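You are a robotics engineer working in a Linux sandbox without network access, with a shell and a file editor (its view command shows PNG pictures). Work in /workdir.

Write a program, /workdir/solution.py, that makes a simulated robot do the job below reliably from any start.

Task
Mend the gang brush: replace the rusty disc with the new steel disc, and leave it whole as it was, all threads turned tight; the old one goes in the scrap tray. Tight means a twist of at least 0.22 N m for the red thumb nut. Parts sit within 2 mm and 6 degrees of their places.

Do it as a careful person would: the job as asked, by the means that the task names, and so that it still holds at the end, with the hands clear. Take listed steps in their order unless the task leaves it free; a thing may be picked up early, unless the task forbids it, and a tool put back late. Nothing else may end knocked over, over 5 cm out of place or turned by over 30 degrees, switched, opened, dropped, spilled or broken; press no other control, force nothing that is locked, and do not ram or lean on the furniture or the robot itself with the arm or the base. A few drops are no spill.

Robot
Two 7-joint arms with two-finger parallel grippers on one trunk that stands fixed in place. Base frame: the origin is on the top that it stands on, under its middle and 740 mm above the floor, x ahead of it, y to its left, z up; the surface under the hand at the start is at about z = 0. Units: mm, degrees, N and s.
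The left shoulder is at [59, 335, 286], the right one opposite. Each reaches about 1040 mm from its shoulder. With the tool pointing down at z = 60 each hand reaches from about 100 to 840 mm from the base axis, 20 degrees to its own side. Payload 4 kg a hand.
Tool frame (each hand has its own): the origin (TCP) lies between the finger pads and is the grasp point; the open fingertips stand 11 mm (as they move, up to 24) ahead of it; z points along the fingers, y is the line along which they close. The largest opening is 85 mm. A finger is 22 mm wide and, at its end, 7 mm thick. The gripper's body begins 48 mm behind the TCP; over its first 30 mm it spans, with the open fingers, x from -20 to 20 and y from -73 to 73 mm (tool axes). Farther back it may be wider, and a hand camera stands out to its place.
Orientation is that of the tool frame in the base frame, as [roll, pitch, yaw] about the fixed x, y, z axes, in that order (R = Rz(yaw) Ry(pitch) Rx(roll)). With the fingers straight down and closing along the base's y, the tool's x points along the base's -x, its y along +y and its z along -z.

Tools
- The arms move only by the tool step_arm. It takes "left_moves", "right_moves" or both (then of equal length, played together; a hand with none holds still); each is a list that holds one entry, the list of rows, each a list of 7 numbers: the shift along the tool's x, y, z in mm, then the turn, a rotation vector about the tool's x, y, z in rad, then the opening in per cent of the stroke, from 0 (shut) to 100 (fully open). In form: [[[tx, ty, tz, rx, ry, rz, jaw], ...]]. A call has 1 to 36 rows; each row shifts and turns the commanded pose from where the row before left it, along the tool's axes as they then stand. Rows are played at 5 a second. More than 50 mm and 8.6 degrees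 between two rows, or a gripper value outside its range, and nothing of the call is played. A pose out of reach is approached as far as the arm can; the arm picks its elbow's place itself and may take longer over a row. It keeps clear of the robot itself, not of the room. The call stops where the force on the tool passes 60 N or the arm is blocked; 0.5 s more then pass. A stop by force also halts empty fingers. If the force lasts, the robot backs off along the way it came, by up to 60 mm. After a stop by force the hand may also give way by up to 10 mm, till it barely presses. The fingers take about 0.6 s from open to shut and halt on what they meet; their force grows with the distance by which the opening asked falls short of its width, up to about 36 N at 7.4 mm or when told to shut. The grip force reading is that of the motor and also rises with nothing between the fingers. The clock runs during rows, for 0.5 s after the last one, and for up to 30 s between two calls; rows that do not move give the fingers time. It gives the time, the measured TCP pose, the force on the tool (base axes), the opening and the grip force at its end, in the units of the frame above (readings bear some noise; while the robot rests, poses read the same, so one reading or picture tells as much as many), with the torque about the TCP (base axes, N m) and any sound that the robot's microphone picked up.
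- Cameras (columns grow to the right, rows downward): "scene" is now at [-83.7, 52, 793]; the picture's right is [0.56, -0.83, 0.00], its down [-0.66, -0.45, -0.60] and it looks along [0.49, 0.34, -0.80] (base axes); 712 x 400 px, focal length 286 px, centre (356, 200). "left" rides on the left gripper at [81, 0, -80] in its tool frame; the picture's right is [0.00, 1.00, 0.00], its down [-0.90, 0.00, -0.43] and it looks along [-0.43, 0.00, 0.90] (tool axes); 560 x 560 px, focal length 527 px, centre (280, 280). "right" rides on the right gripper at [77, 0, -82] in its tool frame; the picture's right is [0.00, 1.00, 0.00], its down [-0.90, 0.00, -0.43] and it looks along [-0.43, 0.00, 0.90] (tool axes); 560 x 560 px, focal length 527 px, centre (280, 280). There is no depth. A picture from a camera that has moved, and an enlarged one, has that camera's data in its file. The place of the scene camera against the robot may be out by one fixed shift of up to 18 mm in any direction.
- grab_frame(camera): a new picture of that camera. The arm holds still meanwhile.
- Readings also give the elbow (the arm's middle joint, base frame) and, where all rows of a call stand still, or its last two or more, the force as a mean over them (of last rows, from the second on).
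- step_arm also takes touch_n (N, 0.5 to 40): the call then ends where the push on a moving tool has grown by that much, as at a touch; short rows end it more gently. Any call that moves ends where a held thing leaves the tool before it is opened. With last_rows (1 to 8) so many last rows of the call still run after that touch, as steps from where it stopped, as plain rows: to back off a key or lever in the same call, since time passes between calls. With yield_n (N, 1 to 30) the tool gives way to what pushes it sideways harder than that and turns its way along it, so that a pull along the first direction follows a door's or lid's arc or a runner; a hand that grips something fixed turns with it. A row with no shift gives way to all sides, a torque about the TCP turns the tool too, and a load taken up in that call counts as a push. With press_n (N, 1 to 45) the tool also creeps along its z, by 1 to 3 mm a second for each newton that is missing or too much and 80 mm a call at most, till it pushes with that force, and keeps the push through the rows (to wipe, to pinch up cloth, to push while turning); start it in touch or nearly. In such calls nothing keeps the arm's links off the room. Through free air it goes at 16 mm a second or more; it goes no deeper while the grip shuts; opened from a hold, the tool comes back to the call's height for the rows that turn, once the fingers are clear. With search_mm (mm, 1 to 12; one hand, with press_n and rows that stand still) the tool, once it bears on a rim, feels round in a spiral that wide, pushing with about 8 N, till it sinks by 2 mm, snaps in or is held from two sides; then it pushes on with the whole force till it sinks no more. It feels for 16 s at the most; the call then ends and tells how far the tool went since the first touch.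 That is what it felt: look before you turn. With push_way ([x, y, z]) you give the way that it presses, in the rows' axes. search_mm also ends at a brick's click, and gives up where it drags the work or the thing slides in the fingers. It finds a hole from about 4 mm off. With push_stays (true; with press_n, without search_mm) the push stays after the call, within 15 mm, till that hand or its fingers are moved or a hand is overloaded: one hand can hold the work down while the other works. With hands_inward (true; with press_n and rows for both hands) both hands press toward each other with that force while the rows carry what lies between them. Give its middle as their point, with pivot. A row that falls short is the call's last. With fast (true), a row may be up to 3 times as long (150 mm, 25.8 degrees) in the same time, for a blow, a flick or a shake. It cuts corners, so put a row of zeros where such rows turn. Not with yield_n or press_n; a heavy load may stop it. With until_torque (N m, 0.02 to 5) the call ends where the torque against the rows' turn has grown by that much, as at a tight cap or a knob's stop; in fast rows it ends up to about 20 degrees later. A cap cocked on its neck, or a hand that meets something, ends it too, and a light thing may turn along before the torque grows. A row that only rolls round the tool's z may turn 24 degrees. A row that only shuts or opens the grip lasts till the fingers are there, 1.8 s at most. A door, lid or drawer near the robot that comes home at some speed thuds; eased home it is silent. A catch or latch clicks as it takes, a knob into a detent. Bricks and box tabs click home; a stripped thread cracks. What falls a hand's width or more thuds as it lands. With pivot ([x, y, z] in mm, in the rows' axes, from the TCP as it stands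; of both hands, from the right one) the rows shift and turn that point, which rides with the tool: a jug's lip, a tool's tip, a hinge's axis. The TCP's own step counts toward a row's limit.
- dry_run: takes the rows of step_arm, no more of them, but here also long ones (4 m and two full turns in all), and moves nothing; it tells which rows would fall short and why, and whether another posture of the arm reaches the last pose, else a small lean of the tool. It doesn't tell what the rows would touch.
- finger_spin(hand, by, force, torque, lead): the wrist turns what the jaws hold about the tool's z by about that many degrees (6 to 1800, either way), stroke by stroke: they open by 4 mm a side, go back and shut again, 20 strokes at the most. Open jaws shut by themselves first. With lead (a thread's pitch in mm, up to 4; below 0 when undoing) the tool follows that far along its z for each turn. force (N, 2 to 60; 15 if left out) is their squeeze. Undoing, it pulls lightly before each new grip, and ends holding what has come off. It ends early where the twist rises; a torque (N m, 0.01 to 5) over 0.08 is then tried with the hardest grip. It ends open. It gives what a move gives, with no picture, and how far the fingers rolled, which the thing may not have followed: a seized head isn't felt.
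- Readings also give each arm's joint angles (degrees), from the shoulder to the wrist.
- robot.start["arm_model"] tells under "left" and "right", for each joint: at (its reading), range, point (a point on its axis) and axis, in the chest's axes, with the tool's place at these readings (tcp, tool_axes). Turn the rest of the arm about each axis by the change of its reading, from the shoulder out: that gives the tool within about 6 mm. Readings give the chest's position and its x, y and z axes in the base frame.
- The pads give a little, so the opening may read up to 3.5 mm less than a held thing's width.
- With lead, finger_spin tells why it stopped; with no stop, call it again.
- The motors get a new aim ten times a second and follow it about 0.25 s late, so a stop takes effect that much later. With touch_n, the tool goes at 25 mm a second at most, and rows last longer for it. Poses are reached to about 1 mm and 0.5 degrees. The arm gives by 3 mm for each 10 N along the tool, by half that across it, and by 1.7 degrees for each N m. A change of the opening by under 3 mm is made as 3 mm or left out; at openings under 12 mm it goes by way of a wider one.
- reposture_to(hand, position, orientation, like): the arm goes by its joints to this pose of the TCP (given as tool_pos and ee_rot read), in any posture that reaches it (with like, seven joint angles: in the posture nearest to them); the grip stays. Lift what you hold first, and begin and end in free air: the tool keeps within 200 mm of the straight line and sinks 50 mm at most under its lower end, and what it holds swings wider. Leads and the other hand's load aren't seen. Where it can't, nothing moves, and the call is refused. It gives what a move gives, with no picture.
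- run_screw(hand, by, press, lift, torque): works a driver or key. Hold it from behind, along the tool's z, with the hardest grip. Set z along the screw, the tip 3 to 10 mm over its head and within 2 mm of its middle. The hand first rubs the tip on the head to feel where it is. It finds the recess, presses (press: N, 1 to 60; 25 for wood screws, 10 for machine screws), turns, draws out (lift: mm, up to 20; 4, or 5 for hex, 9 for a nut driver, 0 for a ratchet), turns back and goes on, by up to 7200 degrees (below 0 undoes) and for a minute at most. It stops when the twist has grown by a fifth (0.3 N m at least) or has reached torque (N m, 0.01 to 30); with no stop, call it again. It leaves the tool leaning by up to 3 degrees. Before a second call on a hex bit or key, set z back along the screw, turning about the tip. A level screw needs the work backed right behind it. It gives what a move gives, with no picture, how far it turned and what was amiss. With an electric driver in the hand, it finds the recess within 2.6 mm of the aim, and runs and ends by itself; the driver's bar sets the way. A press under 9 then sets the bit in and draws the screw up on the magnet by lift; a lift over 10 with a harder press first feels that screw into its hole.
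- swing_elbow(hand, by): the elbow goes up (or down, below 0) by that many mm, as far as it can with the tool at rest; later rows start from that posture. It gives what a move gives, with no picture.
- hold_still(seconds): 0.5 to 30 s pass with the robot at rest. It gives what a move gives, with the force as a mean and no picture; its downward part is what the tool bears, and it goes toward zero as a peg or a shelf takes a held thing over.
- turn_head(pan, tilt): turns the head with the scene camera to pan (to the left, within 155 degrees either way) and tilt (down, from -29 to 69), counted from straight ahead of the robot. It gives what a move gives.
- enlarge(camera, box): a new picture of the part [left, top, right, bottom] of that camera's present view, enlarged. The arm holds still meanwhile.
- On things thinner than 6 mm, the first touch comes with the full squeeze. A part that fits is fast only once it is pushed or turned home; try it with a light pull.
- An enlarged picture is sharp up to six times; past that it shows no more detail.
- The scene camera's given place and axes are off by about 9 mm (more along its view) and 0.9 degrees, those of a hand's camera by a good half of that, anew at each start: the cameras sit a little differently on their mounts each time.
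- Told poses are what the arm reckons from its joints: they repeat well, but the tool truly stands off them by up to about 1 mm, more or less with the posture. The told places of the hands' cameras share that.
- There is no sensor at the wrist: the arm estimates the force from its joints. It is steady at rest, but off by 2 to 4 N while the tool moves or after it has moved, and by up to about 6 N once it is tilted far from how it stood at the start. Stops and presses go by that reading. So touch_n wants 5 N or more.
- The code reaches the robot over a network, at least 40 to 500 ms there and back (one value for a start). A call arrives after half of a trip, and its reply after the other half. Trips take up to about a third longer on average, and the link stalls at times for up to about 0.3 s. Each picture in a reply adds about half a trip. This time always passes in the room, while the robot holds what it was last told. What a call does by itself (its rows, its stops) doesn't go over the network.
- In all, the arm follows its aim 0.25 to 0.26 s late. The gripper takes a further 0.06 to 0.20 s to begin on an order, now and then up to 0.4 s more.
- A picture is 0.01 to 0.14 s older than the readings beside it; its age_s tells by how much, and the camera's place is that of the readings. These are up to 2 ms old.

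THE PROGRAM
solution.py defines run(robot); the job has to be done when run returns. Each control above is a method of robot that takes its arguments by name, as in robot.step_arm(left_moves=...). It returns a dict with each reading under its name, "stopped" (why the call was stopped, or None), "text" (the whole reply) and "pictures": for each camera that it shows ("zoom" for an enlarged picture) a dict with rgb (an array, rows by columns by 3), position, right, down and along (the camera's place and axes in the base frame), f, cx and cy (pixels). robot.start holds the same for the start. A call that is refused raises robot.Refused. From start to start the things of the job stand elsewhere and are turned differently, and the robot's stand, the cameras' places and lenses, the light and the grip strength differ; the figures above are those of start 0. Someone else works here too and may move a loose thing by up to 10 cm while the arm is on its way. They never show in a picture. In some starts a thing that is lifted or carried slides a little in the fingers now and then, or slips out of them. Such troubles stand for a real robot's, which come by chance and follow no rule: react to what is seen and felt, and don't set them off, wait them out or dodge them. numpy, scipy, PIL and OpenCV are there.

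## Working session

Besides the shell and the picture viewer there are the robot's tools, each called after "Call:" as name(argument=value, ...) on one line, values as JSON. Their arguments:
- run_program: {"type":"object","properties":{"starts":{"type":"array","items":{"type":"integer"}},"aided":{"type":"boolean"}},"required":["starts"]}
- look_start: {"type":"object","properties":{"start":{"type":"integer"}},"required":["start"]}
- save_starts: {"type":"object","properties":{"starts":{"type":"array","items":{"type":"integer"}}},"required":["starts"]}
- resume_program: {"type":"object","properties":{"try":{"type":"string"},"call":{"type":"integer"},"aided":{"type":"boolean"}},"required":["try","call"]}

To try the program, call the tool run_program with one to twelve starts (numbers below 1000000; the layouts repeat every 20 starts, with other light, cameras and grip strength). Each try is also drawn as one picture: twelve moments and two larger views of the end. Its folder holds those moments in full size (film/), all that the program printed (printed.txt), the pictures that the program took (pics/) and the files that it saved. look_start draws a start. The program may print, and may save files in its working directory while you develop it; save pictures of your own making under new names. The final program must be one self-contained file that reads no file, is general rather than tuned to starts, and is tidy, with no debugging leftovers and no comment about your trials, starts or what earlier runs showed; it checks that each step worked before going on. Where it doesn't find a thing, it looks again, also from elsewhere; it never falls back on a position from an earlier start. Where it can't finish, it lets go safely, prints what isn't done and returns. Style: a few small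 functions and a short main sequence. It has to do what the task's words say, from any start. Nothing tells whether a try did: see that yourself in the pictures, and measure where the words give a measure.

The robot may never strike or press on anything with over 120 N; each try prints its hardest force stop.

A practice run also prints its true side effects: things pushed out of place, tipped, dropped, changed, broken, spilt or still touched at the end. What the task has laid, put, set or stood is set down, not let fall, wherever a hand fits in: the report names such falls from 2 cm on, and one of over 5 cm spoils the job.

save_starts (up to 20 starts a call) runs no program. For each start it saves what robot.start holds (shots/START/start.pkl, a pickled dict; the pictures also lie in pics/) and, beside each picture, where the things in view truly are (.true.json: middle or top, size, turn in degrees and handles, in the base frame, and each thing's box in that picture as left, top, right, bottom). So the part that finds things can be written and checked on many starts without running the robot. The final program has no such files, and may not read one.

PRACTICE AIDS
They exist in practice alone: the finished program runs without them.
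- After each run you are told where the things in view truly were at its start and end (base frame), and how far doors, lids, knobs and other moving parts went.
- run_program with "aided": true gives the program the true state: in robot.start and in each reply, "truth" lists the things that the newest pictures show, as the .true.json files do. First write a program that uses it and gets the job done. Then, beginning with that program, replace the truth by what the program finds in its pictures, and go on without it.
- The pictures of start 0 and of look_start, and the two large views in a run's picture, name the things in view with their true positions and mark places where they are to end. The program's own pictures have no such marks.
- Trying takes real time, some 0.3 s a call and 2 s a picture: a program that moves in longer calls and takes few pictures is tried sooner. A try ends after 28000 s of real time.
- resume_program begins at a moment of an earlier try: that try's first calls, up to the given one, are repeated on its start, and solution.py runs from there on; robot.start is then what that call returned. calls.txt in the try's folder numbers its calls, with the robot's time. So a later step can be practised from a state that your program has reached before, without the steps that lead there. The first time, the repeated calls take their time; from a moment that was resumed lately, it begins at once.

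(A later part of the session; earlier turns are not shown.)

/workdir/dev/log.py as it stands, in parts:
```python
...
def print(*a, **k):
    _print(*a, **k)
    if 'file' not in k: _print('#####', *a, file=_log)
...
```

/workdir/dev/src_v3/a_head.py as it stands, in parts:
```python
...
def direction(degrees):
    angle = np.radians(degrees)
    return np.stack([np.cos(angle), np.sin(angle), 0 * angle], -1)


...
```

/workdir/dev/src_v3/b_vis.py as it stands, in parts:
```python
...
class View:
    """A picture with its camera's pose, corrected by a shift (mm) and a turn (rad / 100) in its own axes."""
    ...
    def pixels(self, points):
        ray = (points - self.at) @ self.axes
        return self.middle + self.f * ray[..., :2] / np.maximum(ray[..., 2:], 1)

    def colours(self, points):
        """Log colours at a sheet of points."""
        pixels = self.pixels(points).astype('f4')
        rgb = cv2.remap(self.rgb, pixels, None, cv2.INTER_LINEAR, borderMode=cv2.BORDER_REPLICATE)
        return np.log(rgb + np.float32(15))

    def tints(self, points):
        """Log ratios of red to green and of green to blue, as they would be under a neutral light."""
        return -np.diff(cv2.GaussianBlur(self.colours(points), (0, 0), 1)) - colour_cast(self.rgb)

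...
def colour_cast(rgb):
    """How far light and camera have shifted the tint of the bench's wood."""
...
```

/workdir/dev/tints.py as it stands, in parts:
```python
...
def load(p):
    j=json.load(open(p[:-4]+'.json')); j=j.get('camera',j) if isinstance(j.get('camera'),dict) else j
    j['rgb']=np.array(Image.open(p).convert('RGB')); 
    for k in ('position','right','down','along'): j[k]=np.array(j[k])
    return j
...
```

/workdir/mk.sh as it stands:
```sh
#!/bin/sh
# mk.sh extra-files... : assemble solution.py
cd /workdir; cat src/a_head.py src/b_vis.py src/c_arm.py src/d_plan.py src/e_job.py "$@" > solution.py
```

Call:
run_program(starts=[186,174,194,185,187,195,199,189,196,197], aided=true)

```text
start 186: the program ran to its end; ended at 1605 s after 746 calls; force stops 0; side effects: none; picture: runs/039_start186/film.png
truly, at the start (base frame, mm): steel disc middle [102.0, 227.0, 6.0], turned -14.0 degrees; brass disc middle [184.0, 283.0, 82.0], turned -135.0 degrees; steel disc middle [184.0, 283.0, 106.0], turned -135.0 degrees; red thumb nut middle [184.0, 283.0, 122.0], turned -135.0 degrees; rusty disc middle [184.0, 283.0, 58.0], turned -135.0 degrees; scrap top [290.0, 460.0, 4.0], turned -135.0 degrees; leaflet middle [385.0, 161.0, 133.0], turned -152.0 degrees; scrap tray middle [290.0, 460.0, 15.0], turned -135.0 degrees; brass impeller middle [559.0, 559.0, 9.0], turned -135.0 degrees; seal carton middle [474.0, 643.0, 10.0], turned -51.0 degrees
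truly, at the end (base frame, mm): steel disc middle [184.0, 283.0, 58.0], turned 76.0 degrees; brass disc middle [184.0, 283.0, 82.0], turned -135.0 degrees; steel disc middle [184.0, 283.0, 106.0], turned -105.0 degrees; red thumb nut middle [184.0, 283.0, 122.0], turned -117.0 degrees; rusty disc middle [289.0, 464.0, 10.0], turned -175.0 degrees; scrap top [290.0, 460.0, 4.0], turned -135.0 degrees
truly, parts that move: brown mailer right inner wall turns from 90 (shut) to 0 (open) degrees: 0 at the start, 0 to 0 on the way, 0 at the end; brown mailer right wall top turns from 90 (shut) to 0 (open) degrees: 0 at the start, 0 to 0 on the way, 0 at the end; brown mailer right outer wall turns from 90 (shut) to 0 (open) degrees: -0 at the start, -0 to -0 on the way, -0 at the end
new disc: reposture_to was refused: it found no way there; nothing moved
new disc: reposture_to was refused: it found no way there; nothing moved
spacer: the fingers do not hold it
nut: reposture_to was refused: it found no way there; nothing moved
The brush is mended.

start 174: the program ran to its end; ended at 1618 s after 752 calls; force stops 0; side effects: none; picture: runs/039_start174/film.png
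truly, at the start (base frame, mm): steel disc middle [95.0, 208.0, 6.0], turned -98.0 degrees; brass disc middle [184.0, 283.0, 82.0], turned -135.0 degrees; steel disc middle [184.0, 283.0, 106.0], turned -135.0 degrees; red thumb nut middle [184.0, 283.0, 122.0], turned -135.0 degrees; rusty disc middle [184.0, 283.0, 58.0], turned -135.0 degrees; scrap top [290.0, 460.0, 4.0], turned -135.0 degrees; leaflet middle [395.0, 196.0, 133.0], turned -150.0 degrees; scrap tray middle [290.0, 460.0, 15.0], turned -135.0 degrees; brass impeller middle [559.0, 559.0, 9.0], turned -135.0 degrees
truly, at the end (base frame, mm): steel disc middle [184.0, 283.0, 58.0], turned -107.0 degrees; brass disc middle [184.0, 283.0, 82.0], turned -134.0 degrees; steel disc middle [184.0, 283.0, 106.0], turned -28.0 degrees; red thumb nut middle [184.0, 283.0, 122.0], turned 70.0 degrees; rusty disc middle [287.0, 458.0, 10.0], turned 155.0 degrees; scrap top [290.0, 460.0, 4.0], turned -135.0 degrees
truly, parts that move: brown mailer right inner wall turns from 90 (shut) to 0 (open) degrees: 0 at the start, 0 to 0 on the way, 0 at the end; brown mailer right wall top turns from 90 (shut) to 0 (open) degrees: 0 at the start, 0 to 0 on the way, 0 at the end
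steel disc: it is not where it was
The brush is mended.

start 194: the program ran to its end; ended at 1539 s after 752 calls; force stops 0; side effects: none; picture: runs/039_start194/film.png
truly, at the start (base frame, mm): steel disc middle [95.0, 208.0, 6.0], turned -98.0 degrees; brass disc middle [184.0, 283.0, 82.0], turned -135.0 degrees; steel disc middle [184.0, 283.0, 106.0], turned -135.0 degrees; red thumb nut middle [184.0, 283.0, 122.0], turned -135.0 degrees; rusty disc middle [184.0, 283.0, 58.0], turned -135.0 degrees; scrap top [290.0, 460.0, 4.0], turned -135.0 degrees; leaflet middle [395.0, 196.0, 133.0], turned -150.0 degrees; scrap tray middle [290.0, 460.0, 15.0], turned -135.0 degrees; seal carton middle [474.0, 643.0, 10.0], turned -51.0 degrees; brass impeller middle [559.0, 559.0, 9.0], turned -135.0 degrees
truly, at the end (base frame, mm): steel disc middle [184.0, 283.0, 58.0], turned 162.0 degrees; brass disc middle [184.0, 283.0, 82.0], turned -134.0 degrees; steel disc middle [184.0, 283.0, 106.0], turned -134.0 degrees; red thumb nut middle [184.0, 283.0, 122.0], turned -51.0 degrees; rusty disc middle [288.0, 463.0, 10.0], turned 158.0 degrees; scrap top [290.0, 460.0, 4.0], turned -135.0 degrees
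truly, parts that move: brown mailer right inner wall turns from 90 (shut) to 0 (open) degrees: 0 at the start, 0 to 0 on the way, 0 at the end; brown mailer right wall top turns from 90 (shut) to 0 (open) degrees: 0 at the start, 0 to 0 on the way, 0 at the end; brown mailer right outer wall turns from 90 (shut) to 0 (open) degrees: -0 at the start, -0 to -0 on the way, -0 at the end
spacer: it is not where it was
nut: reposture_to was refused: it found no way there; nothing moved
The brush is mended.

start 185: the program ran to its end; ended at 1637 s after 764 calls; force stops 0; side effects: none; picture: runs/039_start185/film.png
truly, at the start (base frame, mm): steel disc middle [14.0, 186.0, 6.0], turned -57.0 degrees; brass disc middle [113.0, 212.0, 82.0], turned -135.0 degrees; steel disc middle [113.0, 212.0, 106.0], turned -135.0 degrees; red thumb nut middle [113.0, 212.0, 122.0], turned -135.0 degrees; rusty disc middle [113.0, 212.0, 58.0], turned -135.0 degrees; scrap top [219.0, 389.0, 4.0], turned -135.0 degrees; leaflet middle [337.0, -5.0, 133.0], turned -136.0 degrees; brass impeller middle [488.0, 488.0, 9.0], turned -135.0 degrees; seal carton middle [403.0, 573.0, 10.0], turned -51.0 degrees; brown mailer right inner wall middle [508.0, 632.0, 2.0], turned to 0.0 degrees (shut 90.0, open 0.0); scrap tray middle [219.0, 389.0, 15.0], turned -135.0 degrees; brown mailer right wall top middle [532.0, 656.0, 2.0], turned to 0.0 degrees (shut 90.0, open 0.0)
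truly, at the end (base frame, mm): steel disc middle [113.0, 212.0, 58.0], turned -57.0 degrees; brass disc middle [113.0, 213.0, 82.0], turned -135.0 degrees; steel disc middle [113.0, 212.0, 106.0], turned -135.0 degrees; red thumb nut middle [113.0, 212.0, 122.0], turned -24.0 degrees; rusty disc middle [218.0, 390.0, 10.0], turned -131.0 degrees; scrap top [219.0, 389.0, 4.0], turned -135.0 degrees
truly, parts that move: brown mailer right inner wall turns from 90 (shut) to 0 (open) degrees: 0 at the start, 0 to 0 on the way, 0 at the end; brown mailer right wall top turns from 90 (shut) to 0 (open) degrees: 0 at the start, 0 to 0 on the way, 0 at the end; brown mailer right outer wall turns from 90 (shut) to 0 (open) degrees: -0 at the start, -0 to -0 on the way, -0 at the end
spacer: the fingers do not hold it
spacer: it is not where it was
spacer: it has moved
nut: the fingers do not hold it
The brush is mended.

start 187: the program ran to its end; ended at 1855 s after 882 calls; force stops 0; side effects: none; picture: runs/039_start187/film.png
truly, at the start (base frame, mm): steel disc middle [2.0, 248.0, 6.0], turned 79.0 degrees; brass disc middle [184.0, 283.0, 82.0], turned -135.0 degrees; steel disc middle [184.0, 283.0, 106.0], turned -135.0 degrees; red thumb nut middle [184.0, 283.0, 122.0], turned -135.0 degrees; rusty disc middle [184.0, 283.0, 58.0], turned -135.0 degrees; scrap top [290.0, 460.0, 4.0], turned -135.0 degrees; leaflet middle [468.0, 114.0, 133.0], turned -144.0 degrees; seal carton middle [474.0, 643.0, 10.0], turned -51.0 degrees; brass impeller middle [559.0, 559.0, 9.0], turned -135.0 degrees; brown mailer right inner wall middle [578.0, 703.0, 2.0], turned to 0.0 degrees (shut 90.0, open 0.0); scrap tray middle [290.0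, 460.0, 15.0], turned -135.0 degrees; brown mailer right wall top middle [603.0, 727.0, 2.0], turned to 0.0 degrees (shut 90.0, open 0.0); brown mailer right outer wall middle [627.0, 752.0, 2.0], turned to -0.0 degrees (shut 90.0, open 0.0); brown mailer right front ear middle [573.0, 820.0, 2.0], turned to -0.0 degrees (shut 90.0, open 0.0); brown mailer right back ear middle [696.0, 697.0, 2.0], turned to 0.0 degrees (shut 90.0, open 0.0)
truly, at the end (base frame, mm): steel disc middle [184.0, 283.0, 58.0], turned 179.0 degrees; black spacer middle [184.0, 283.0, 70.0], turned -35.0 degrees; brass disc middle [184.0, 283.0, 82.0], turned -136.0 degrees; steel disc middle [184.0, 283.0, 106.0], turned -136.0 degrees; red thumb nut middle [184.0, 283.0, 122.0], turned 17.0 degrees; rusty disc middle [288.0, 461.0, 10.0], turned -145.0 degrees; scrap top [290.0, 460.0, 4.0], turned -135.0 degrees
truly, parts that move: brown mailer right inner wall turns from 90 (shut) to 0 (open) degrees: 0 at the start, 0 to 0 on the way, 0 at the end; brown mailer right wall top turns from 90 (shut) to 0 (open) degrees: 0 at the start, 0 to 0 on the way, 0 at the end; brown mailer right outer wall turns from 90 (shut) to 0 (open) degrees: -0 at the start, -0 to -0 on the way, -0 at the end; brown mailer right front ear turns from 90 (shut) to 0 (open) degrees: -0 at the start, -0 to -0 on the way, -0 at the end; brown mailer right back ear turns from 90 (shut) to 0 (open) degrees: 0 at the start, 0 to 0 on the way, 0 at the end; brown mailer right lid wing turns from 90 (shut) to 0 (open) degrees: 0 at the start, 0 to 0 on the way, 0 at the end
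brass disc: it is not where it was
brass disc: it is not where it was
nut: reposture_to was refused: it found no way there; nothing moved
The brush is mended.

start 195: the program ran to its end; ended at 1545 s after 768 calls; force stops 0; side effects: none; picture: runs/039_start195/film.png
truly, at the start (base frame, mm): steel disc middle [44.0, 140.0, 6.0], turned 71.0 degrees; brass disc middle [148.0, 247.0, 82.0], turned -135.0 degrees; steel disc middle [148.0, 247.0, 106.0], turned -135.0 degrees; red thumb nut middle [148.0, 247.0, 122.0], turned -135.0 degrees; rusty disc middle [148.0, 247.0, 58.0], turned -135.0 degrees; scrap top [255.0, 424.0, 4.0], turned -135.0 degrees; leaflet middle [340.0, 6.0, 133.0], turned -136.0 degrees; seal carton middle [438.0, 608.0, 10.0], turned -51.0 degrees; scrap tray middle [255.0, 424.0, 15.0], turned -135.0 degrees; brass impeller middle [523.0, 523.0, 9.0], turned -135.0 degrees; brown mailer right inner wall middle [543.0, 667.0, 2.0], turned to 0.0 degrees (shut 90.0, open 0.0); brown mailer right wall top middle [567.0, 692.0, 2.0], turned to 0.0 degrees (shut 90.0, open 0.0)
truly, at the end (base frame, mm): steel disc middle [149.0, 248.0, 58.0], turned 42.0 degrees; brass disc middle [148.0, 248.0, 82.0], turned -134.0 degrees; steel disc middle [149.0, 248.0, 106.0], turned -134.0 degrees; red thumb nut middle [148.0, 247.0, 122.0], turned -23.0 degrees; rusty disc middle [252.0, 425.0, 10.0], turned -141.0 degrees; scrap top [255.0, 424.0, 4.0], turned -135.0 degrees
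truly, parts that move: brown mailer right inner wall turns from 90 (shut) to 0 (open) degrees: 0 at the start, 0 to 0 on the way, 0 at the end; brown mailer right wall top turns from 90 (shut) to 0 (open) degrees: 0 at the start, 0 to 0 on the way, 0 at the end; brown mailer right outer wall turns from 90 (shut) to 0 (open) degrees: -0 at the start, -0 to -0 on the way, -0 at the end
The brush is mended.

start 199: the program ran to its end; ended at 1539 s after 683 calls; force stops 0; side effects: none; picture: runs/039_start199/film.png
truly, at the start (base frame, mm): steel disc middle [98.0, 191.0, 6.0], turned -128.0 degrees; brass disc middle [184.0, 283.0, 82.0], turned -135.0 degrees; steel disc middle [184.0, 283.0, 106.0], turned -135.0 degrees; red thumb nut middle [184.0, 283.0, 122.0], turned -135.0 degrees; rusty disc middle [184.0, 283.0, 58.0], turned -135.0 degrees; scrap top [290.0, 460.0, 4.0], turned -135.0 degrees; leaflet middle [408.0, 195.0, 133.0], turned -142.0 degrees; scrap tray middle [290.0, 460.0, 15.0], turned -135.0 degrees; brass impeller middle [559.0, 559.0, 9.0], turned -135.0 degrees; seal carton middle [474.0, 643.0, 10.0], turned -51.0 degrees
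truly, at the end (base frame, mm): steel disc middle [184.0, 283.0, 58.0], turned -148.0 degrees; brass disc middle [184.0, 283.0, 82.0], turned -136.0 degrees; steel disc middle [184.0, 283.0, 106.0], turned -136.0 degrees; red thumb nut middle [184.0, 283.0, 122.0], turned -55.0 degrees; rusty disc middle [291.0, 461.0, 10.0], turned 164.0 degrees; scrap top [290.0, 460.0, 4.0], turned -135.0 degrees
truly, parts that move: brown mailer right inner wall turns from 90 (shut) to 0 (open) degrees: 0 at the start, 0 to 0 on the way, 0 at the end; brown mailer right wall top turns from 90 (shut) to 0 (open) degrees: 0 at the start, 0 to 0 on the way, 0 at the end; brown mailer right outer wall turns from 90 (shut) to 0 (open) degrees: -0 at the start, -0 to -0 on the way, -0 at the end
nut: reposture_to was refused: it found no way there; nothing moved
The brush is mended.

start 189: the program ran to its end; ended at 1610 s after 723 calls; force stops 0; side effects: none; picture: runs/039_start189/film.png
truly, at the start (base frame, mm): steel disc middle [91.0, 175.0, 6.0], turned 62.0 degrees; brass disc middle [184.0, 283.0, 82.0], turned -135.0 degrees; steel disc middle [184.0, 283.0, 106.0], turned -135.0 degrees; red thumb nut middle [184.0, 283.0, 122.0], turned -135.0 degrees; rusty disc middle [184.0, 283.0, 58.0], turned -135.0 degrees; scrap top [290.0, 460.0, 4.0], turned -135.0 degrees; leaflet middle [406.0, 181.0, 133.0], turned -133.0 degrees; scrap tray middle [290.0, 460.0, 15.0], turned -135.0 degrees
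truly, at the end (base frame, mm): steel disc middle [184.0, 283.0, 58.0], turned 42.0 degrees; brass disc middle [184.0, 283.0, 82.0], turned -136.0 degrees; steel disc middle [184.0, 283.0, 106.0], turned -25.0 degrees; red thumb nut middle [184.0, 283.0, 122.0], turned -58.0 degrees; rusty disc middle [288.0, 459.0, 10.0], turned 165.0 degrees; scrap top [290.0, 460.0, 4.0], turned -135.0 degrees
truly, parts that move: brown mailer right inner wall turns from 90 (shut) to 0 (open) degrees: 0 at the start, 0 to 0 on the way, 0 at the end; brown mailer right wall top turns from 90 (shut) to 0 (open) degrees: 0 at the start, 0 to 0 on the way, 0 at the end; brown mailer right outer wall turns from 90 (shut) to 0 (open) degrees: -0 at the start, -0 to -0 on the way, -0 at the end
spacer: the fingers do not hold it
The brush is mended.

start 196: the simulator could not run this start; take another

start 197: the program ran to its end; ended at 1628 s after 649 calls; force stops 0; side effects: none; picture: runs/039_start197/film.png
truly, at the start (base frame, mm): brass disc middle [255.0, 354.0, 82.0], turned -135.0 degrees; steel disc middle [255.0, 354.0, 106.0], turned -135.0 degrees; red thumb nut middle [255.0, 354.0, 122.0], turned -135.0 degrees; rusty disc middle [255.0, 354.0, 58.0], turned -135.0 degrees; scrap top [361.0, 530.0, 4.0], turned -135.0 degrees; scrap tray middle [361.0, 530.0, 15.0], turned -135.0 degrees; leaflet middle [471.0, 233.0, 133.0], turned -153.0 degrees; brass impeller middle [629.0, 629.0, 9.0], turned -135.0 degrees; seal carton middle [544.0, 714.0, 10.0], turned -51.0 degrees
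truly, at the end (base frame, mm): steel disc middle [254.0, 353.0, 58.0], turned -136.0 degrees; brass disc middle [254.0, 353.0, 82.0], turned -136.0 degrees; steel disc middle [254.0, 353.0, 106.0], turned -136.0 degrees; red thumb nut middle [255.0, 354.0, 122.0], turned -93.0 degrees; rusty disc middle [361.0, 529.0, 10.0], turned -95.0 degrees; scrap top [361.0, 530.0, 4.0], turned -135.0 degrees
truly, parts that move: brown mailer right inner wall turns from 90 (shut) to 0 (open) degrees: 0 at the start, 0 to 0 on the way, 0 at the end; brown mailer right back ear turns from 90 (shut) to 0 (open) degrees: 0 at the start, 0 to 0 on the way, 0 at the end; brown mailer right outer wall turns from 90 (shut) to 0 (open) degrees: -0 at the start, -0 to -0 on the way, -0 at the end; brown mailer right lid wing turns from 90 (shut) to 0 (open) degrees: 0 at the start, 0 to 0 on the way, 0 at the end
The brush is mended.
```

```bash
cd /workdir; for s in 186 187 185; do echo == $s; grep -n '#####' runs/039_start$s/log.txt; done; n=$(grep -n '#####' runs/039_start187/log.txt | head -1 | cut -d: -f1); sed -n "$((n-12)),$((n+75))p" runs/039_start187/log.txt | cut -c1-200
```

```text
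== 186
393:##### new disc: reposture_to was refused: it found no way there; nothing moved
400:##### new disc: reposture_to was refused: it found no way there; nothing moved
527:##### spacer: the fingers do not hold it
633:##### nut: reposture_to was refused: it found no way there; nothing moved
813:##### The brush is mended.
== 187
474:##### brass disc: it is not where it was
495:##### brass disc: it is not where it was
813:##### nut: reposture_to was refused: it found no way there; nothing moved
992:##### The brush is mended.
== 185
336:##### spacer: the fingers do not hold it
435:##### spacer: it is not where it was
513:##### spacer: it has moved
586:##### nut: the fingers do not hold it
846:##### The brush is mended.
422 895.3 (908) step l thread_on>lower>rise [192.2 289.3 180.4] F [ 1.  -0.4 -1.1] o 36.4 q [-15  18   3 130 164 -70 -12]
423 pic left thread_on
      find 24 grey [185.1 283.1  76. ] 4 -> [-1.  -0.7] 0.90
424 897.2 (910) repo l take>travel [192.6 228.7 179.5] F [ 0.7  1.9 -1.5] o 36.4 q [  4  20   1 127 161 -70 -16]
425 898.7 (911) repo l take>travel [193.  169.  180.2] F [ 1.5 -0.5 -3.1] o 36.4 q [ 21  24   0 120 160 -73 -18]
426 899.9 (912) step l take>grip [193.1 169.1 180.2] F [ 1.5 -0.6 -3.1] o 67.3 q [ 21  24   0 120 160 -73 -18]
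427 900.7 (913) step l take [193.1 169.1 180.2] F [ 1.5 -0.6 -3.1] o 67.3 q [ 21  24   0 120 160 -73 -18]
428 pic left take
      find 55 brass [187.1 168.7  12. ] 130 -> [0.  1.3] 0.95
429 903.0 (916) step l take [192.5 171.1  69.4] F [ 0.9  0.4 -0.8] o 67.3 q [ 20  40   0 125 156 -54 -10]
430 pic left take
      find 55 brass [187.1 170.   12. ] 15 -> None -0.00
##### brass disc: it is not where it was
431 904.6 (918) step l regroup>rise [193.5 171.4 179.6] F [ 0.2 -0.5 -1.2] o 67.3 q [ 22  23   2 121 160 -73 -18]
432 905.4 (919) step l find_again>grip [193.4 171.3 179.9] F [-0.3  0.6 -1.5] o 67.3 q [ 22  24   1 121 160 -73 -18]
433 907.0 (920) repo l find_again>look_at>travel [190.3 228.2 179.9] F [-0.1 -1.6 -1.7] o 67.3 q [  4  20   1 128 161 -70 -15]
434 908.7 (921) repo l find_again>look_at>travel [188.2 286.6 179.9] F [ 3.3 -0.9 -1.5] o 67.3 q [-16  18   1 131 164 -70 -12]
435 pic left find_again>look_at
      find 55 brass [183.2 283.1  88. ] 3 -> None -0.00
436 910.3 (924) repo l find_again>search>look_at>travel [257.8 250.2 179.9] F [ 1.3  0.2 -2.1] o 67.3 q [-12  22   1 124 155 -70 -21]
437 pic left find_again>search>look_at
      find 55 brass [190. 170.  12.] 170 -> [-2.5 -0.4] 0.93
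438 913.6 (928) repo l find_again>search>look_at>travel [191.4 172.5 179.7] F [ 2.1  0.3 -1.4] o 67.3 q [  6  17   0 132 149 -64 -24]
439 pic left find_again>search>look_at
      find 55 brass [187.5 169.6  12. ] 10 -> [-0.4  0. ] 0.96
440 915.3 (930) repo l take>travel [192.8 170.5 180. ] F [ 0.7 -0.2 -2.1] o 67.3 q [ 21  24   0 121 160 -73 -18]
441 916.1 (931) step l take>grip [192.7 170.5 180. ] F [ 0.8 -0.2 -2. ] o 67.3 q [ 21  24   0 121 160 -73 -18]
442 916.9 (931) step l take [193.3 171.1 180.2] F [ 0.6  0.1 -2.9] o 67.3 q [ 21  24   0 121 160 -73 -18]
443 pic left take
      find 55 brass [187.  169.6  12. ] 130 -> [0.  0.4] 0.96
444 919.3 (934) step l take [193.3 171.4  68.7] F [ 0.4 -1.9  0.3] o 67.3 q [ 20  40   0 125 156 -54  -9]
445 pic left take
      find 55 brass [187. 170.  12.] 15 -> None -0.00
##### brass disc: it is not where it was
446 921.1 (936) step l regroup>rise [193.3 170.9 180. ] F [ 0.4  0.3 -1. ] o 67.3 q [ 22  23   2 121 160 -73 -18]
447 921.9 (937) step l find_again>grip [193.3 170.9 179.8] F [ 0.8 -0.1 -1.3] o 67.3 q [ 22  24   2 121 160 -73 -18]
448 923.5 (938) repo l find_again>look_at>travel [189.7 227.8 179.8] F [ 0.  -0.4 -0.5] o 67.3 q [  4  20   1 128 161 -70 -15]
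449 925.2 (939) repo l find_again>look_at>travel [187.9 286.3 179.7] F [ 1.3  0.3 -2.5] o 67.3 q [-16  18   1 131 164 -70 -12]
450 pic left find_again>look_at
      find 55 brass [183.2 283.1  88. ] 3 -> None -0.00
451 926.8 (941) repo l find_again>search>look_at>travel [258.9 250.6 179.6] F [ 2.4 -1.1 -2.1] o 67.3 q [-12  22   1 124 155 -70 -21]
452 pic left find_again>search>look_at
      find 55 brass [190. 170.  12.] 170 -> [-3.  -0.8] 0.93
453 932.0 (947) repo l find_again>search>look_at>travel [182.7 208.2 237.4] F [ 2.7  0.7 -3.7] o 67.3 q [  6  -1  -8 128 163 -73 -54]
454 936.2 (950) repo l find_again>search>look_at>travel [197.8 -92.6 296.1] F [ 1.9 -0.5 -0.9] o 67.3 q [  56   -3   -8  134   95  -12 -114]
455 940.4 (952) repo l find_again>search>look_at>travel [ 87.4 126.7 191.5] F [ 0.9 -2.7 -0.7] o 67.3 q [ 108   -5   -5  140   27   50 -174]
456 942.4 (954) repo l find_again>search>look_at>travel [182.9 163.2 179.7] F [-3.4 -2.8 -1.3] o 67.3 q [  87   22    1  123   22   71 -160]
457 pic left find_again>search>look_at
      find 55 brass [187.  169.2  12. ] 10 -> None -0.00
458 947.0 (960) repo l find_again>search>look_at>travel [256.4 134.3 261.1] F [-0.1 -2.3 -2.8] o 67.3 q [  98    0   -5  144   58   65 -174]
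459 949.7 (962) repo l find_again>search>look_at>travel [ 87.7 212.1 151.1] F [ 0.4 -1.9 -1.4] o 67.3 q [ 122   18   -2  139   20   59 -142]
460 951.8 (963) repo l find_again>search>look_at>travel [-11.2 154.7 179.9] F [-0.5 -2.   0.2] o 67.3 q [ 135   24   -2  120   16   74 -167]
461 pic left find_again>search>look_at
      find 55 brass [ 90. 190.  12.] 170 -> [ 97.6 -19.4] 0.62
462 957.2 (972) repo l find_again>search>look_at>travel [-31.1 134.1 259.9] F [-0.9 -2.4 -0.5] o 67.3 q [ 134    0   -3  120   16   75 -167]
463 960.0 (974) repo l find_again>search>look_at>travel [182.  136.9 255. ] F [-1.3 -0.4  0. ] o 67.3 q [  93   -4    2  127   26   68 -158]
464 961.8 (975) repo l find_again>search>look_at>travel [182.4 165.4 179.6] F [-0.5 -1.8 -1.5] o 67.3 q [  90   20   -1  127   26   68 -158]
465 pic left find_again>search>look_at
      find 55 brass [187.6 170.6  12. ] 10 -> None -0.00
466 963.5 (978) repo l find_again>search>look_at>travel [132.6 170.7 179.7] F [-0.7 -3.2  0.6] o 67.3 q [  90   23    1  122   14   74 -167]
467 pic left find_again>search>look_at
      find 55 brass [170. 270.  12.] 170 -> None -0.00
468 967.2 (984) repo l find_again>search>look_at>travel [223.5 162.9 218.3] F [-1.1 -2.5 -2.2] o 67.3 q [  84   16    2  122   28   74 -149]
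469 969.3 (986) repo l find_again>search>look_at>travel [168.3 110.7 204.4] F [ 1.2 -1.7 -1.1] o 67.3 q [ 110    6   -4  141   47   58 -142]
470 971.1 (987) repo l find_again>search>look_at>travel [ 69.5 107.3 180. ] F [ 1.8 -1.8 -2.1] o 67.3 q [ 136   13   -3  140   42   58 -152]
471 pic left find_again>search>look_at
      find 55 brass [170.  70.  12.] 170 -> [17.8 99.9] 0.82
472 976.0 (993) repo l find_again>search>look_at>travel [219.8 141.1 217.9] F [-1.8 -4.2 -0.6] o 67.3 q [  99    7    2  136   42   63 -140]
473 977.0 (994) repo l find_again>search>look_at>travel [223.1 128.1 204.1] F [-1.  -2.  -1.2] o 67.3 q [  99    9    1  138   46   58 -141]
474 978.8 (995) repo l find_again>search>look_at>travel [182.4 164.8 180. ] F [-0.2 -2.  -0.2] o 67.3 q [  91   20    1  126   26   68 -158]
475 pic left find_again>search>look_at
      find 55 brass [187.8 169.9  12. ] 10 -> None -0.00
476 980.4 (997) repo l find_again>search>look_at>travel [220.8 108.5 179.5] F [-2.3 -1.7 -2.5] o 67.3 q [  85   26    0  116   29   71 -152]
477 pic left find_again>search>look_at
      find 55 brass [290. 190.  12.] 170 -> None -0.00
478 983.9 (1003) repo l find_again>search>look_at>travel [187.4  85.5 172.6] F [-0.1 -1.3 -1. ] o 67.3 q [  88   30    0  110   23   75 -156]
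479 985.3 (1003) repo l find_again>search>look_at>travel [200.7   8.6 179.4] F [-0.7 -3.   0.8] o 67.3 q [  88   35    0   97   26   81 -150]
480 pic left find_again>search>look_at
      find 55 brass [270.  90.  12.] 170 -> None -0.00
481 reposture_to REFUSED it found no way there; nothing moved [154.3 451.  323.1] [  52.1   15.7   -0.2  144.    29.    94.1 -174. ]
482 990.7 (1010) repo l find_again>search>look_at>travel [238.3 249.4 239.8] F [-2.4 -2.5 -3.1] o 67.3 q [  71   25    1  121   27   87 -162]
483 reposture_to REFUSED it found no way there; nothing moved [154.3 451.  323.1] [  52.1   15.7   -0.2  144.    29.    94.1 -174. ]
484 992.2 (1011) repo l find_again>search>look_at>travel [208.5 359.5 279.3] F [-1.1 -1.9 -0.9] o 67.3 q [  62   20    1  132   28   91 -168]
485 reposture_to REFUSED it found no way there; nothing moved [154.3 451.  323.1] [  52.1   15.7   -0.2  144.    29.    94.1 -174. ]
486 reposture_to REFUSED it found no way there; nothing moved [184.  407.8 300.6] [  57.    17.9    0.3  138.2   28.5   92.4 -170.8]
487 994.1 (1013) repo l find_again>search>look_at>travel [250.3 184.2 179.8] F [-0.4 -2.5  0.2] o 67.3 q [  66   26    1  116   22   74 -159]
488 pic left find_again>search>look_at
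      find 55 brass [270. 290.  12.] 170 -> None -0.00
```

```bash
cd /workdir && n=$(grep -n '#####' runs/039_start186/log.txt | head -1 | cut -d: -f1); sed -n "$((n-12)),$((n+35))p" runs/039_start186/log.txt | cut -c1-200; cat dev/log.py
```

```text
353 797.7 (772) step r scrap>set_down>lower>grip [293.5 455.9  29. ] F [-3.4  1.2  1.3] o 67.6 q [ 60  76  -4  37 -39  52  80]
354 799.3 (773) step r scrap>set_down>lower>rise [293.  457.5 179.9] F [-4.5  0.9  1.7] o 67.6 q [ 61  67  -2  30 -35  65  68]
355 pic right scrap>set_down ('rusty di', 289, 464, 10, 0)
      find 55 rusty [290.4 461.2  16. ] 25 -> [0.4 3.4] 0.81
356 801.5 (775) repo r scrap>inspect_tray>look_at>travel [377.5 357.5 179.9] F [-3.1  1.2 -0.2] o 67.6 q [ 50  66   0  31 -40  78  87]
357 pic right scrap>inspect_tray>look_at
358 reposture_to REFUSED it found no way there; nothing moved [104.9 228.9 180.1] [ 75.4  45.7   0.   64.5 -18.5  79.  119.7]
359 reposture_to REFUSED it found no way there; nothing moved [104.9 228.9 180.1] [ 75.4  45.7   0.   64.5 -18.5  79.  119.7]
360 804.1 (779) repo r take>travel [224.5 317.2 176.9] F [-1.   1.   0.8] o 67.6 q [ 62  56  -2  48 -28  78 103]
361 reposture_to REFUSED it found no way there; nothing moved [104.9 228.9 180.1] [ 75.4  45.7   0.   64.5 -18.5  79.  119.7]
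362 805.5 (780) repo r take>travel [158.7 277.8 177.5] F [0.6 2.3 0. ] o 67.6 q [ 69  50  -1  57 -23  78 111]
363 reposture_to REFUSED it found no way there; nothing moved [104.9 228.9 180.1] [ 75.4  45.7   0.   64.5 -18.5  79.  119.7]
##### new disc: reposture_to was refused: it found no way there; nothing moved
364 806.5 (780) step r regroup>rise [158.8 278.  179.6] F [-1.1  2.2 -1.1] o 67.6 q [ 69  50  -1  56 -23  79 111]
365 reposture_to REFUSED it found no way there; nothing moved [104.9 228.9 180.1] [ 75.4  45.7   0.   64.5 -18.5  79.  119.7]
366 reposture_to REFUSED it found no way there; nothing moved [104.9 228.9 180.1] [ 75.4  45.7   0.   64.5 -18.5  79.  119.7]
367 reposture_to REFUSED it found no way there; nothing moved [104.9 228.9 180.1] [ 75.4  45.7   0.   64.5 -18.5  79.  119.7]
368 808.3 (782) repo r take>travel [130.3 254.1 180. ] F [ 0.5  1.9 -0.9] o 67.6 q [ 71  48  -2  60 -20  78 115]
369 reposture_to REFUSED it found no way there; nothing moved [104.9 228.9 180.1] [ 75.4  45.7   0.   64.5 -18.5  79.  119.7]
##### new disc: reposture_to was refused: it found no way there; nothing moved
370 809.3 (783) step r regroup>rise [130.5 254.3 179.5] F [ 0.4  1.9 -0.8] o 67.6 q [ 71  48  -2  60 -20  78 114]
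371 812.9 (787) repo r take>travel [161.2 259.2 357.5] F [-1.3 -0.1  0.9] o 67.6 q [ 64  37  -4  53 -27  88 118]
372 817.5 (790) repo r take>travel [224.5 308.1 231.3] F [-2.7  0.4  0.5] o 67.6 q [ 71  32  -2  86 -11  31  60]
373 821.1 (792) repo r take>travel [175.2 282.7 235.3] F [-4.5  0.7  1.8] o 67.6 q [ 77  27  -1 120   3 -26   5]
374 822.6 (793) repo r take>travel [101.4 220.  179.4] F [-6.8  1.4  1.1] o 67.6 q [ 82  29   0 133  10 -38  -4]
375 823.4 (794) step r take>grip [101.4 220.6 180.3] F [-6.8  1.2  1.2] o 67.6 q [ 82  28   0 133  11 -37  -4]
376 824.3 (794) step r take [103.1 220.  180.2] F [-5.6  2.2  1.8] o 67.6 q [ 81  28   0 133  11 -37  -4]
377 pic right take
      find 55 grey [102.9 227.8  12. ] 130 -> [-0.4 -0.4] 0.96
378 826.8 (798) step r take [102.6 219.7  68.2] F [-5.8  1.2  2.1] o 67.6 q [ 82  50   1 134   9 -59   0]
379 pic right take
      find 55 grey [102.5 227.4  12. ] 15 -> [-0.8 -1. ] 0.96
380 828.1 (800) step r take [101.8 218.9  67.8] F [-5.6  0.5  1.6] o 67.6 q [ 83  49   1 134   8 -59   0]
381 830.8 (802) step r take [101.5 218.5  22.7] F [-4.7  1.   4.4] o 67.6 q [ 82  58   1 133   8 -66   1]
382 832.4 (804) step r take>grip [101.5 218.3  22.7] F [-4.6  1.   4.1] o 53.6 q [ 82  58   1 133   8 -66   1]
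383 835.2 (808) step r take>lift>rise [101.6 218.9 180. ] F [-4.3  1.6  1.5] o 53.6 q [ 81  28  -1 133  10 -37  -3]
384 843.1 (822) repo r park>set_down>travel [188.  267.5 180.5] F [-5.7  2.1  2.2] o 53.6 q [ 78  32   0 123  -4 -30   2]
385 845.2 (825) repo r park>set_down>travel [274.6 317.1 180.7] F [-4.3  1.1  1.9] o 53.6 q [ 76  38   0 108 -28 -22  19]
386 848.0 (829) repo r park>set_down>travel [364.  364.7 180.4] F [-3.7  2.1  0.8] o 53.6 q [ 75  45   1  90 -68 -21  52]
387 849.3 (830) step r park>set_down [365.  364.5  62.5] F [-2.9 -0.1  0.4] o 53.6 q [ 69  59  -9  91 -46 -34  34]
388 852.9 (833) step r park>set_down>lower [365.1 364.9  23.1] F [-3.9  1.3  3.2] o 53.6 q [ 68  64 -10  90 -42 -36  30] STOP stopped in row 15 (right hand): touch
389 854.0 (834) step r park>set_down>lower>grip [364.8 364.   22.9] F [-3.8  2.3  2.6] o 67.6 q [ 68  63 -10  90 -43 -36  31]
390 856.2 (835) step r park>set_down>lower>rise [366.3 364.7 178.7] F [-3.1  2.3  2. ] o 67.6 q [ 74  46   0  90 -68 -21  52]
391 pic right park>set_down ('steel di', 370, 371, 6, 0)
      find 55 grey [370. 370.  12.] 25 -> [1.7 0.9] 0.97
392 862.6 (843) repo r measure_spindle>travel [244.5 412.8 159.3] F [-3.8  2.2  1. ] o 67.6 q [ 67  50   0  75 -54  29  82]
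393 866.7 (846) repo r measure_spindle>travel [189.4 281.9 179.8] F [-2.1  0.9  0.5] o 67.6 q [ 58  54  -4  58 -37  78 111]
394 867.5 (846) step r measure_spindle>grip [189.6 281.9 180. ] F [-1.9  0.8  0.4] o 67.6 q [ 58  54  -4  58 -37  78 111]


# ======== development harness
import time as _time, traceback as _tb, sys as _sys
_run, _find = run, find
_log = open('log.txt', 'w', buffering=1)
np.set_printoptions(precision=1, suppress=True, linewidth=200)
def _say(*a): print(*a, file=_log)
def find(view, shape, colour, near, reach, others=()):
    r = _find(view, shape, colour, near, reach, others)
    _say('      find', shape.width, colour, near, reach, '->', r if r is None else (r - near)[:2], '%.2f' % _score[0]); return r
class _Robot:
    def __init__(s, r): s.r = r; s.start = r.start; s.Refused = r.Refused; s.n = 0; s.t0 = _time.time(); s.known = {}
    def __getattr__(s, name):
        def f(**k):
            s.n += 1
            if _time.time() - s.t0 > 2400: raise RuntimeError('practice time limit')
            fr = _sys._getframe(1); who = []
            while fr and fr.f_code.co_name != 'run': who.append(fr.f_code.co_name); fr = fr.f_back
            who = [w for w in who if w not in ('call', 'slide', 'view', 'shift', 'carry', 'swing', 'unscrew', 'fasten', 'run_down')][::-1]
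            try: r = getattr(s.r, name)(**k)
            except s.Refused as e: _say(s.n, name, 'REFUSED', e, np.array(k.get('position')), np.array(k.get('like'))); raise
            h = k.get('hand') or k.get('camera') or ('left' if 'left_moves' in k else 'right')
            if name == 'grab_frame':
                t = [(x['name'][:8], *[round(c) for c in x['centre']], x.get('tilt')) for x in r.get('truth') or [] if 'centre' in x and any(w in x['name'] for w in ('disc', 'nut', 'spacer', 'tray'))]
                _say(s.n, 'pic', h, '>'.join(who), *[x for x in t if s.known.get(x) is None]); s.known.update({x: 1 for x in t})
            elif h in ('left', 'right') and 'time_s' in r:
                g = lambda n: np.array(r[f'{h}_{n}'])
                _say(s.n, r['time_s'], '(%d)' % (_time.time() - s.t0), name[:4], h[0], '>'.join(who), g('tool_pos'), 'F', g('wrist_force'), 'o', g('opening'),
                     'q', g('joint angles').round().astype(int), *(['rolled', r.get('fingers rolled'), r.get('strokes')] if name == 'finger_spin' else []),
                     *(['STOP', r['stopped'].replace('the force on the tool changed by as much as was asked', 'touch').split('; the commanded')[0]] if r['stopped'] else []),
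                     *['!!' + l for l in r['text'].split('\n') if l.strip() and not l.startswith(('left_', 'right_', 'chest', 'head', 'time_s', 'stopped', 'hardest', 'stops so', 'fingers rolled', 'strokes', 'taken')) and 'f, cx' not in l and 'joints allow' not in l])
            return r
        return f
_print = print
def print(*a, **k):
    _print(*a, **k)
    if 'file' not in k: _print('#####', *a, file=_log)
def run(robot):
    try: _run(_Robot(robot))
    except Exception: _say(_tb.format_exc()); _print(_tb.format_exc()[-600:])
```

```bash
cd /workdir && ls runs/039_start187/pics | grep -E '^(42[0-9]|43[0-9]|44[0-9]|45[0-9]|46[0-9])' | grep png; cat dev/tints.py | head -20; sed -n 548,600p runs/039_start187/log.txt | cut -c1-170 | grep -v repo
```

```text
428_left.png
430_left.png
441_left.png
443_left.png
445_left.png
447_left.png
451_left.png
457_left.png
459_left.png
import sys; sys.path.insert(0,'/workdir')
from solution import *
import re,os,json,glob
from PIL import Image
np.set_printoptions(precision=2,suppress=True,linewidth=200,sign=' ',floatmode='fixed')
def load(p):
    j=json.load(open(p[:-4]+'.json')); j=j.get('camera',j) if isinstance(j.get('camera'),dict) else j
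    j['rgb']=np.array(Image.open(p).convert('RGB')); 
    for k in ('position','right','down','along'): j[k]=np.array(j[k])
    return j
def finds(run):
    P=sorted([p for p in os.listdir(run+'/pics') if p.endswith('png') and not p.startswith('000')],key=lambda p:int(p.split('_')[0]))
    i=-1
    for l in open(run+'/log.txt'):
        if re.match(r'\d+ pic',l): i+=1
        m=re.match(r' +find (\d+) (\w+) \[(.*?)\] (\d+) -> \[(.*?)\] ',l)
        if m and i<len(P): yield run+'/pics/'+P[i],int(m[1]),m[2],np.array(m[3].split(),float)+[*np.array(m[5].split(),float),0]
def tint(rgb): return -np.diff(np.log(rgb+15.))
if __name__=='__main__':
  for run in sorted(glob.glob('/workdir/runs/0[12][0-9]_*')):
488 pic left find_again>search>look_at
      find 55 brass [270. 290.  12.] 170 -> None -0.00
501 pic right find_again>search>look_at
      find 55 brass [ 70. 290.  12.] 170 -> None -0.00
504 pic right find_again>search>look_at
      find 55 brass [250. -10.  12.] 170 -> None -0.00
507 pic right find_again>search>look_at
      find 55 brass [370. 110.  12.] 170 -> None -0.00
510 pic right find_again>search>look_at
      find 55 brass [-10. 170.  12.] 170 -> None -0.00
513 pic right find_again>search>look_at
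      find 55 brass [190. 370.  12.] 170 -> None -0.00
515 pic right find_again>search>look_at
      find 55 brass [390. 210.  12.] 170 -> None -0.00
518 pic right find_again>search>look_at
      find 55 brass [ 50. -10.  12.] 170 -> None -0.00
524 pic right find_again>search>look_at
      find 55 brass [350.  10.  12.] 170 -> None -0.00
527 pic right find_again>search>look_at
      find 55 brass [370. 310.  12.] 170 -> None -0.00
```

```bash
cd /workdir && sh mk.sh && cd dev && cat > b1.py <<'EOF'
from tints import *
run='/workdir/runs/039_start187'
P=sorted([p for p in os.listdir(run+'/pics') if p.endswith('png') and not p.startswith('000')],key=lambda p:int(p.split('_')[0]))
i=-1; ims=[]
for l in open(run+'/log.txt'):
    m=re.match(r'(\d+) pic',l)
    if m: i+=1; n=int(m[1])
    if l.startswith('      find 55 brass') and 427<=n<=600:
        v=View(load(run+'/pics/'+P[i])); c=np.array([187.3,169.8,12]); px=v.pixels(c)
        ring=c+21*direction(np.arange(0,360,5.))
        t=v.tints(ring[None]).mean((0,1))
        print(n,P[i],l.strip(),px,'tint',t,'cast',colour_cast(v.rgb),'rgb',np.exp(v.colours(ring[None]).mean((0,1)))-15)
        if n in (428,430,439,457,461,465): ims.append(v.rgb)
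Image.fromarray(np.vstack([np.hstack(ims[:3]),np.hstack(ims[3:])])).save('/tmp/b1.png')
EOF
python b1.py
```

```text
428 479_left.png find 55 brass [187.1 168.7  12. ] 130 -> [0.  1.3] 0.95 [ 281.29  418.47] tint [ 0.21  0.63] cast [-0.09 -0.10] rgb [ 133.42  116.18   61.89]
430 481_left.png find 55 brass [187.1 170.   12. ] 15 -> None -0.00 [ 276.52  420.76] tint [ 0.21  0.32] cast [-0.08  0.24] rgb [ 133.41  114.91   58.96]
435 486_left.png find 55 brass [183.2 283.1  88. ] 3 -> None -0.00 [ 115.04  286.60] tint [ 0.21  0.62] cast [-0.09 -0.09] rgb [ 143.24  125.23   67.51]
437 488_left.png find 55 brass [190. 170.  12.] 170 -> [-2.5 -0.4] 0.93 [ 282.98  230.29] tint [ 0.20  0.63] cast [-0.08 -0.09] rgb [ 155.17  135.94   73.20]
439 490_left.png find 55 brass [187.5 169.6  12. ] 10 -> [-0.4  0. ] 0.96 [ 281.17  418.27] tint [ 0.21  0.62] cast [-0.08 -0.09] rgb [ 134.69  117.08   63.06]
443 494_left.png find 55 brass [187.  169.6  12. ] 130 -> [0.  0.4] 0.96 [ 279.64  417.17] tint [ 0.21  0.62] cast [-0.09 -0.10] rgb [ 144.56  126.32   69.45]
445 496_left.png find 55 brass [187. 170.  12.] 15 -> None -0.00 [ 276.34  418.34] tint [ 0.21  0.30] cast [-0.08  0.24] rgb [ 128.09  110.81   58.22]
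450 502_left.png find 55 brass [183.2 283.1  88. ] 3 -> None -0.00 [ 115.43  287.48] tint [ 0.21  0.64] cast [-0.09 -0.09] rgb [ 139.87  122.07   64.39]
452 504_left.png find 55 brass [190. 170.  12.] 170 -> [-3.  -0.8] 0.93 [ 283.53  229.36] tint [ 0.21  0.64] cast [-0.08 -0.09] rgb [ 133.62  116.49   61.19]
457 509_left.png find 55 brass [187.  169.2  12. ] 10 -> None -0.00 [ 281.35  412.54] tint [ 0.21  0.31] cast [-0.08  0.24] rgb [ 142.56  124.11   65.58]
461 513_left.png find 55 brass [ 90. 190.  12.] 170 -> [ 97.6 -19.4] 0.62 [ 368.78   97.44] tint [ 0.20  0.61] cast [-0.09 -0.09] rgb [ 144.22  126.55   69.01]
465 517_left.png find 55 brass [187.6 170.6  12. ] 10 -> None -0.00 [ 282.03  414.68] tint [ 0.21  0.31] cast [-0.08  0.24] rgb [ 131.48  114.11   58.97]
467 519_left.png find 55 brass [170. 270.  12.] 170 -> None -0.00 [ 380.10  392.66] tint [ 0.18  0.15] cast [-0.08  0.25] rgb [ 109.24   97.81   61.09]
471 524_left.png find 55 brass [170.  70.  12.] 170 -> [17.8 99.9] 0.82 [ 100.07  261.24] tint [ 0.21  0.62] cast [-0.08 -0.09] rgb [ 134.61  117.11   62.22]
475 528_left.png find 55 brass [187.8 169.9  12. ] 10 -> None -0.00 [ 280.79  415.07] tint [ 0.21  0.32] cast [-0.08  0.24] rgb [ 132.91  115.35   59.95]
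477 530_left.png find 55 brass [290. 190.  12.] 170 -> None -0.00 [ 156.92  378.22] tint [ 0.21  0.32] cast [-0.09  0.23] rgb [ 126.66  110.18   57.18]
480 533_left.png find 55 brass [270.  90.  12.] 170 -> None -0.00 [  79.11  216.63] tint [ 0.20  0.30] cast [-0.09  0.23] rgb [ 141.60  124.39   67.16]
488 541_left.png find 55 brass [270. 290.  12.] 170 -> None -0.00 [ 159.40  483.11] tint [ 0.21  0.29] cast [-0.08  0.24] rgb [ 115.93  100.46   53.40]
501 555_right.png find 55 brass [ 70. 290.  12.] 170 -> None -0.00 [ 473.71  499.81] tint [ 0.12  0.23] cast [-0.06 -0.05] rgb [ 63.59  58.90  46.52]
504 558_right.png find 55 brass [250. -10.  12.] 170 -> None -0.00 [ 343.10  610.35] tint [ 0.19  0.57] cast [-0.04 -0.03] rgb [ 120.62  101.98   53.41]
507 561_right.png find 55 brass [370. 110.  12.] 170 -> None -0.00 [ 221.03  614.88] tint [ 0.22  0.63] cast [-0.05 -0.05] rgb [ 109.25   90.38   43.79]
510 564_right.png find 55 brass [-10. 170.  12.] 170 -> None -0.00 [ 541.55  527.69] tint [ 0.03  0.03] cast [-0.06 -0.05] rgb [ 40.90  42.13  43.35]
513 567_right.png find 55 brass [190. 370.  12.] 170 -> None -0.00 [ 129.30  608.03] tint [ 0.20  0.61] cast [-0.05 -0.05] rgb [ 132.59  112.23   57.62]
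515 569_right.png find 55 brass [390. 210.  12.] 170 -> None -0.00 [  72.77  590.64] tint [ 0.15  0.41] cast [-0.06 -0.05] rgb [ 106.50   95.82   61.91]
518 572_right.png find 55 brass [ 50. -10.  12.] 170 -> None -0.00 [ 540.32  619.33] tint [ 0.02  0.03] cast [-0.05 -0.04] rgb [ 39.98  41.73  42.54]
524 579_right.png find 55 brass [350.  10.  12.] 170 -> None -0.00 [ 324.66  706.77] tint [ 0.19  0.27] cast [-0.04 -0.04] rgb [ 146.21  124.73   95.33]
527 582_right.png find 55 brass [370. 310.  12.] 170 -> None -0.00 [ 431.15  684.37] tint [ 0.20  0.29] cast [-0.05 -0.04] rgb [ 143.26  122.02   92.37]
531 586_right.png find 55 brass [-30. 270.  12.] 170 -> None -0.00 [ 577.45  629.08] tint [ 0.01  0.01] cast [-0.05 -0.05] rgb [ 40.78  43.42  45.34]
534 589_right.png find 55 brass [-30.  70.  12.] 170 -> None -0.00 [ 571.37  634.29] tint [ 0.03  0.03] cast [-0.06 -0.05] rgb [ 46.58  48.37  49.45]
537 592_right.png find 55 brass [ 90. 390.  12.] 170 -> None -0.00 [-22.38 626.44] tint [ 0.01  0.03] cast [-0.06 -0.05] rgb [ 37.01  39.39  40.44]
539 594_right.png find 55 brass [290. 390.  12.] 170 -> None -0.00 [-148.04  424.71] tint [ 0.12  0.17] cast [-0.05 -0.05] rgb [ 95.02  87.55  75.52]
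543 598_right.png find 55 brass [470. 130.  12.] 170 -> None -0.00 [ 415.81  844.67] tint [ 0.21  0.30] cast [-0.05 -0.06] rgb [ 135.50  113.34   86.14]
547 603_right.png find 55 brass [330. -90.  12.] 170 -> None -0.00 [-250.32  501.40] tint [ 0.01  0.02] cast [-0.04 -0.03] rgb [ 39.88  41.73  42.52]
552 608_right.png find 55 brass [170. 470.  12.] 170 -> None -0.00 [  80.79  879.35] tint [ 0.00  0.01] cast [-0.05 -0.05] rgb [ 68.03  72.40  75.85]
554 610_right.png find 55 brass [470. 290.  12.] 170 -> None -0.00 [  65.58  890.20] tint [ 0.14  0.18] cast [-0.06 -0.05] rgb [ 92.30  83.75  71.63]
557 613_right.png find 55 brass [-50. -30.  12.] 170 -> None -0.00 [ 791.56  640.35] tint [ 0.03 -0.01] cast [-0.05 -0.05] rgb [ 38.00  39.00  42.00]
563 619_right.png find 55 brass [390. 410.  12.] 170 -> None -0.00 [-237.51  645.99] tint [ 0.02  0.02] cast [-0.05 -0.05] rgb [ 48.00  50.00  52.00]
566 622_right.png find 55 brass [-130.   90.   12.] 170 -> None -0.00 [  340.50  1001.00] tint [ 0.20  0.29] cast [-0.05 -0.04] rgb [ 146.39  123.87   93.83]
569 625_right.png find 55 brass [270. 490.  12.] 170 -> None -0.00 [-235.27  734.22] tint [ 0.02  0.01] cast [-0.05 -0.05] rgb [ 38.00  40.00  42.00]
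572 629_right.png find 55 brass [550. 210.  12.] 170 -> None -0.00 [  536.69  1071.66] tint [ 0.02  0.06] cast [-0.05 -0.05] rgb [ 44.34  46.57  46.22]
574 631_right.png find 55 brass [490. 390.  12.] 170 -> None -0.00 [  547.21  1102.24] tint [ 0.03  0.05] cast [-0.05 -0.04] rgb [ 43.82  45.31  44.69]
578 635_right.png find 55 brass [ 310. -190.   12.] 170 -> None -0.00 [-213.95  989.74] tint [ 0.00  0.01] cast [-0.04 -0.03] rgb [ 37.00  39.00  40.00]
585 642_right.png find 55 brass [370. 510.  12.] 170 -> None -0.00 [  489.00  1173.92] tint [ 0.11  0.17] cast [-0.05 -0.05] rgb [ 75.94  71.01  61.00]
587 644_right.png find 55 brass [570. 310.  12.] 170 -> None -0.00 [   92.25  1258.46] tint [ 0.16  0.22] cast [-0.06 -0.05] rgb [ 116.59  104.08   85.59]
590 647_right.png find 55 brass [290. 590.  12.] 170 -> None -0.00 [  413.10  1370.30] tint [ 0.65  0.14] cast [-0.06 -0.05] rgb [ 151.30   76.71   68.48]
597 654_right.png find 55 brass [ 230. -270.   12.] 170 -> None -0.00 [-218.78 1257.34] tint [ 0.02  0.03] cast [-0.04 -0.03] rgb [ 36.00  37.00  37.00]
```

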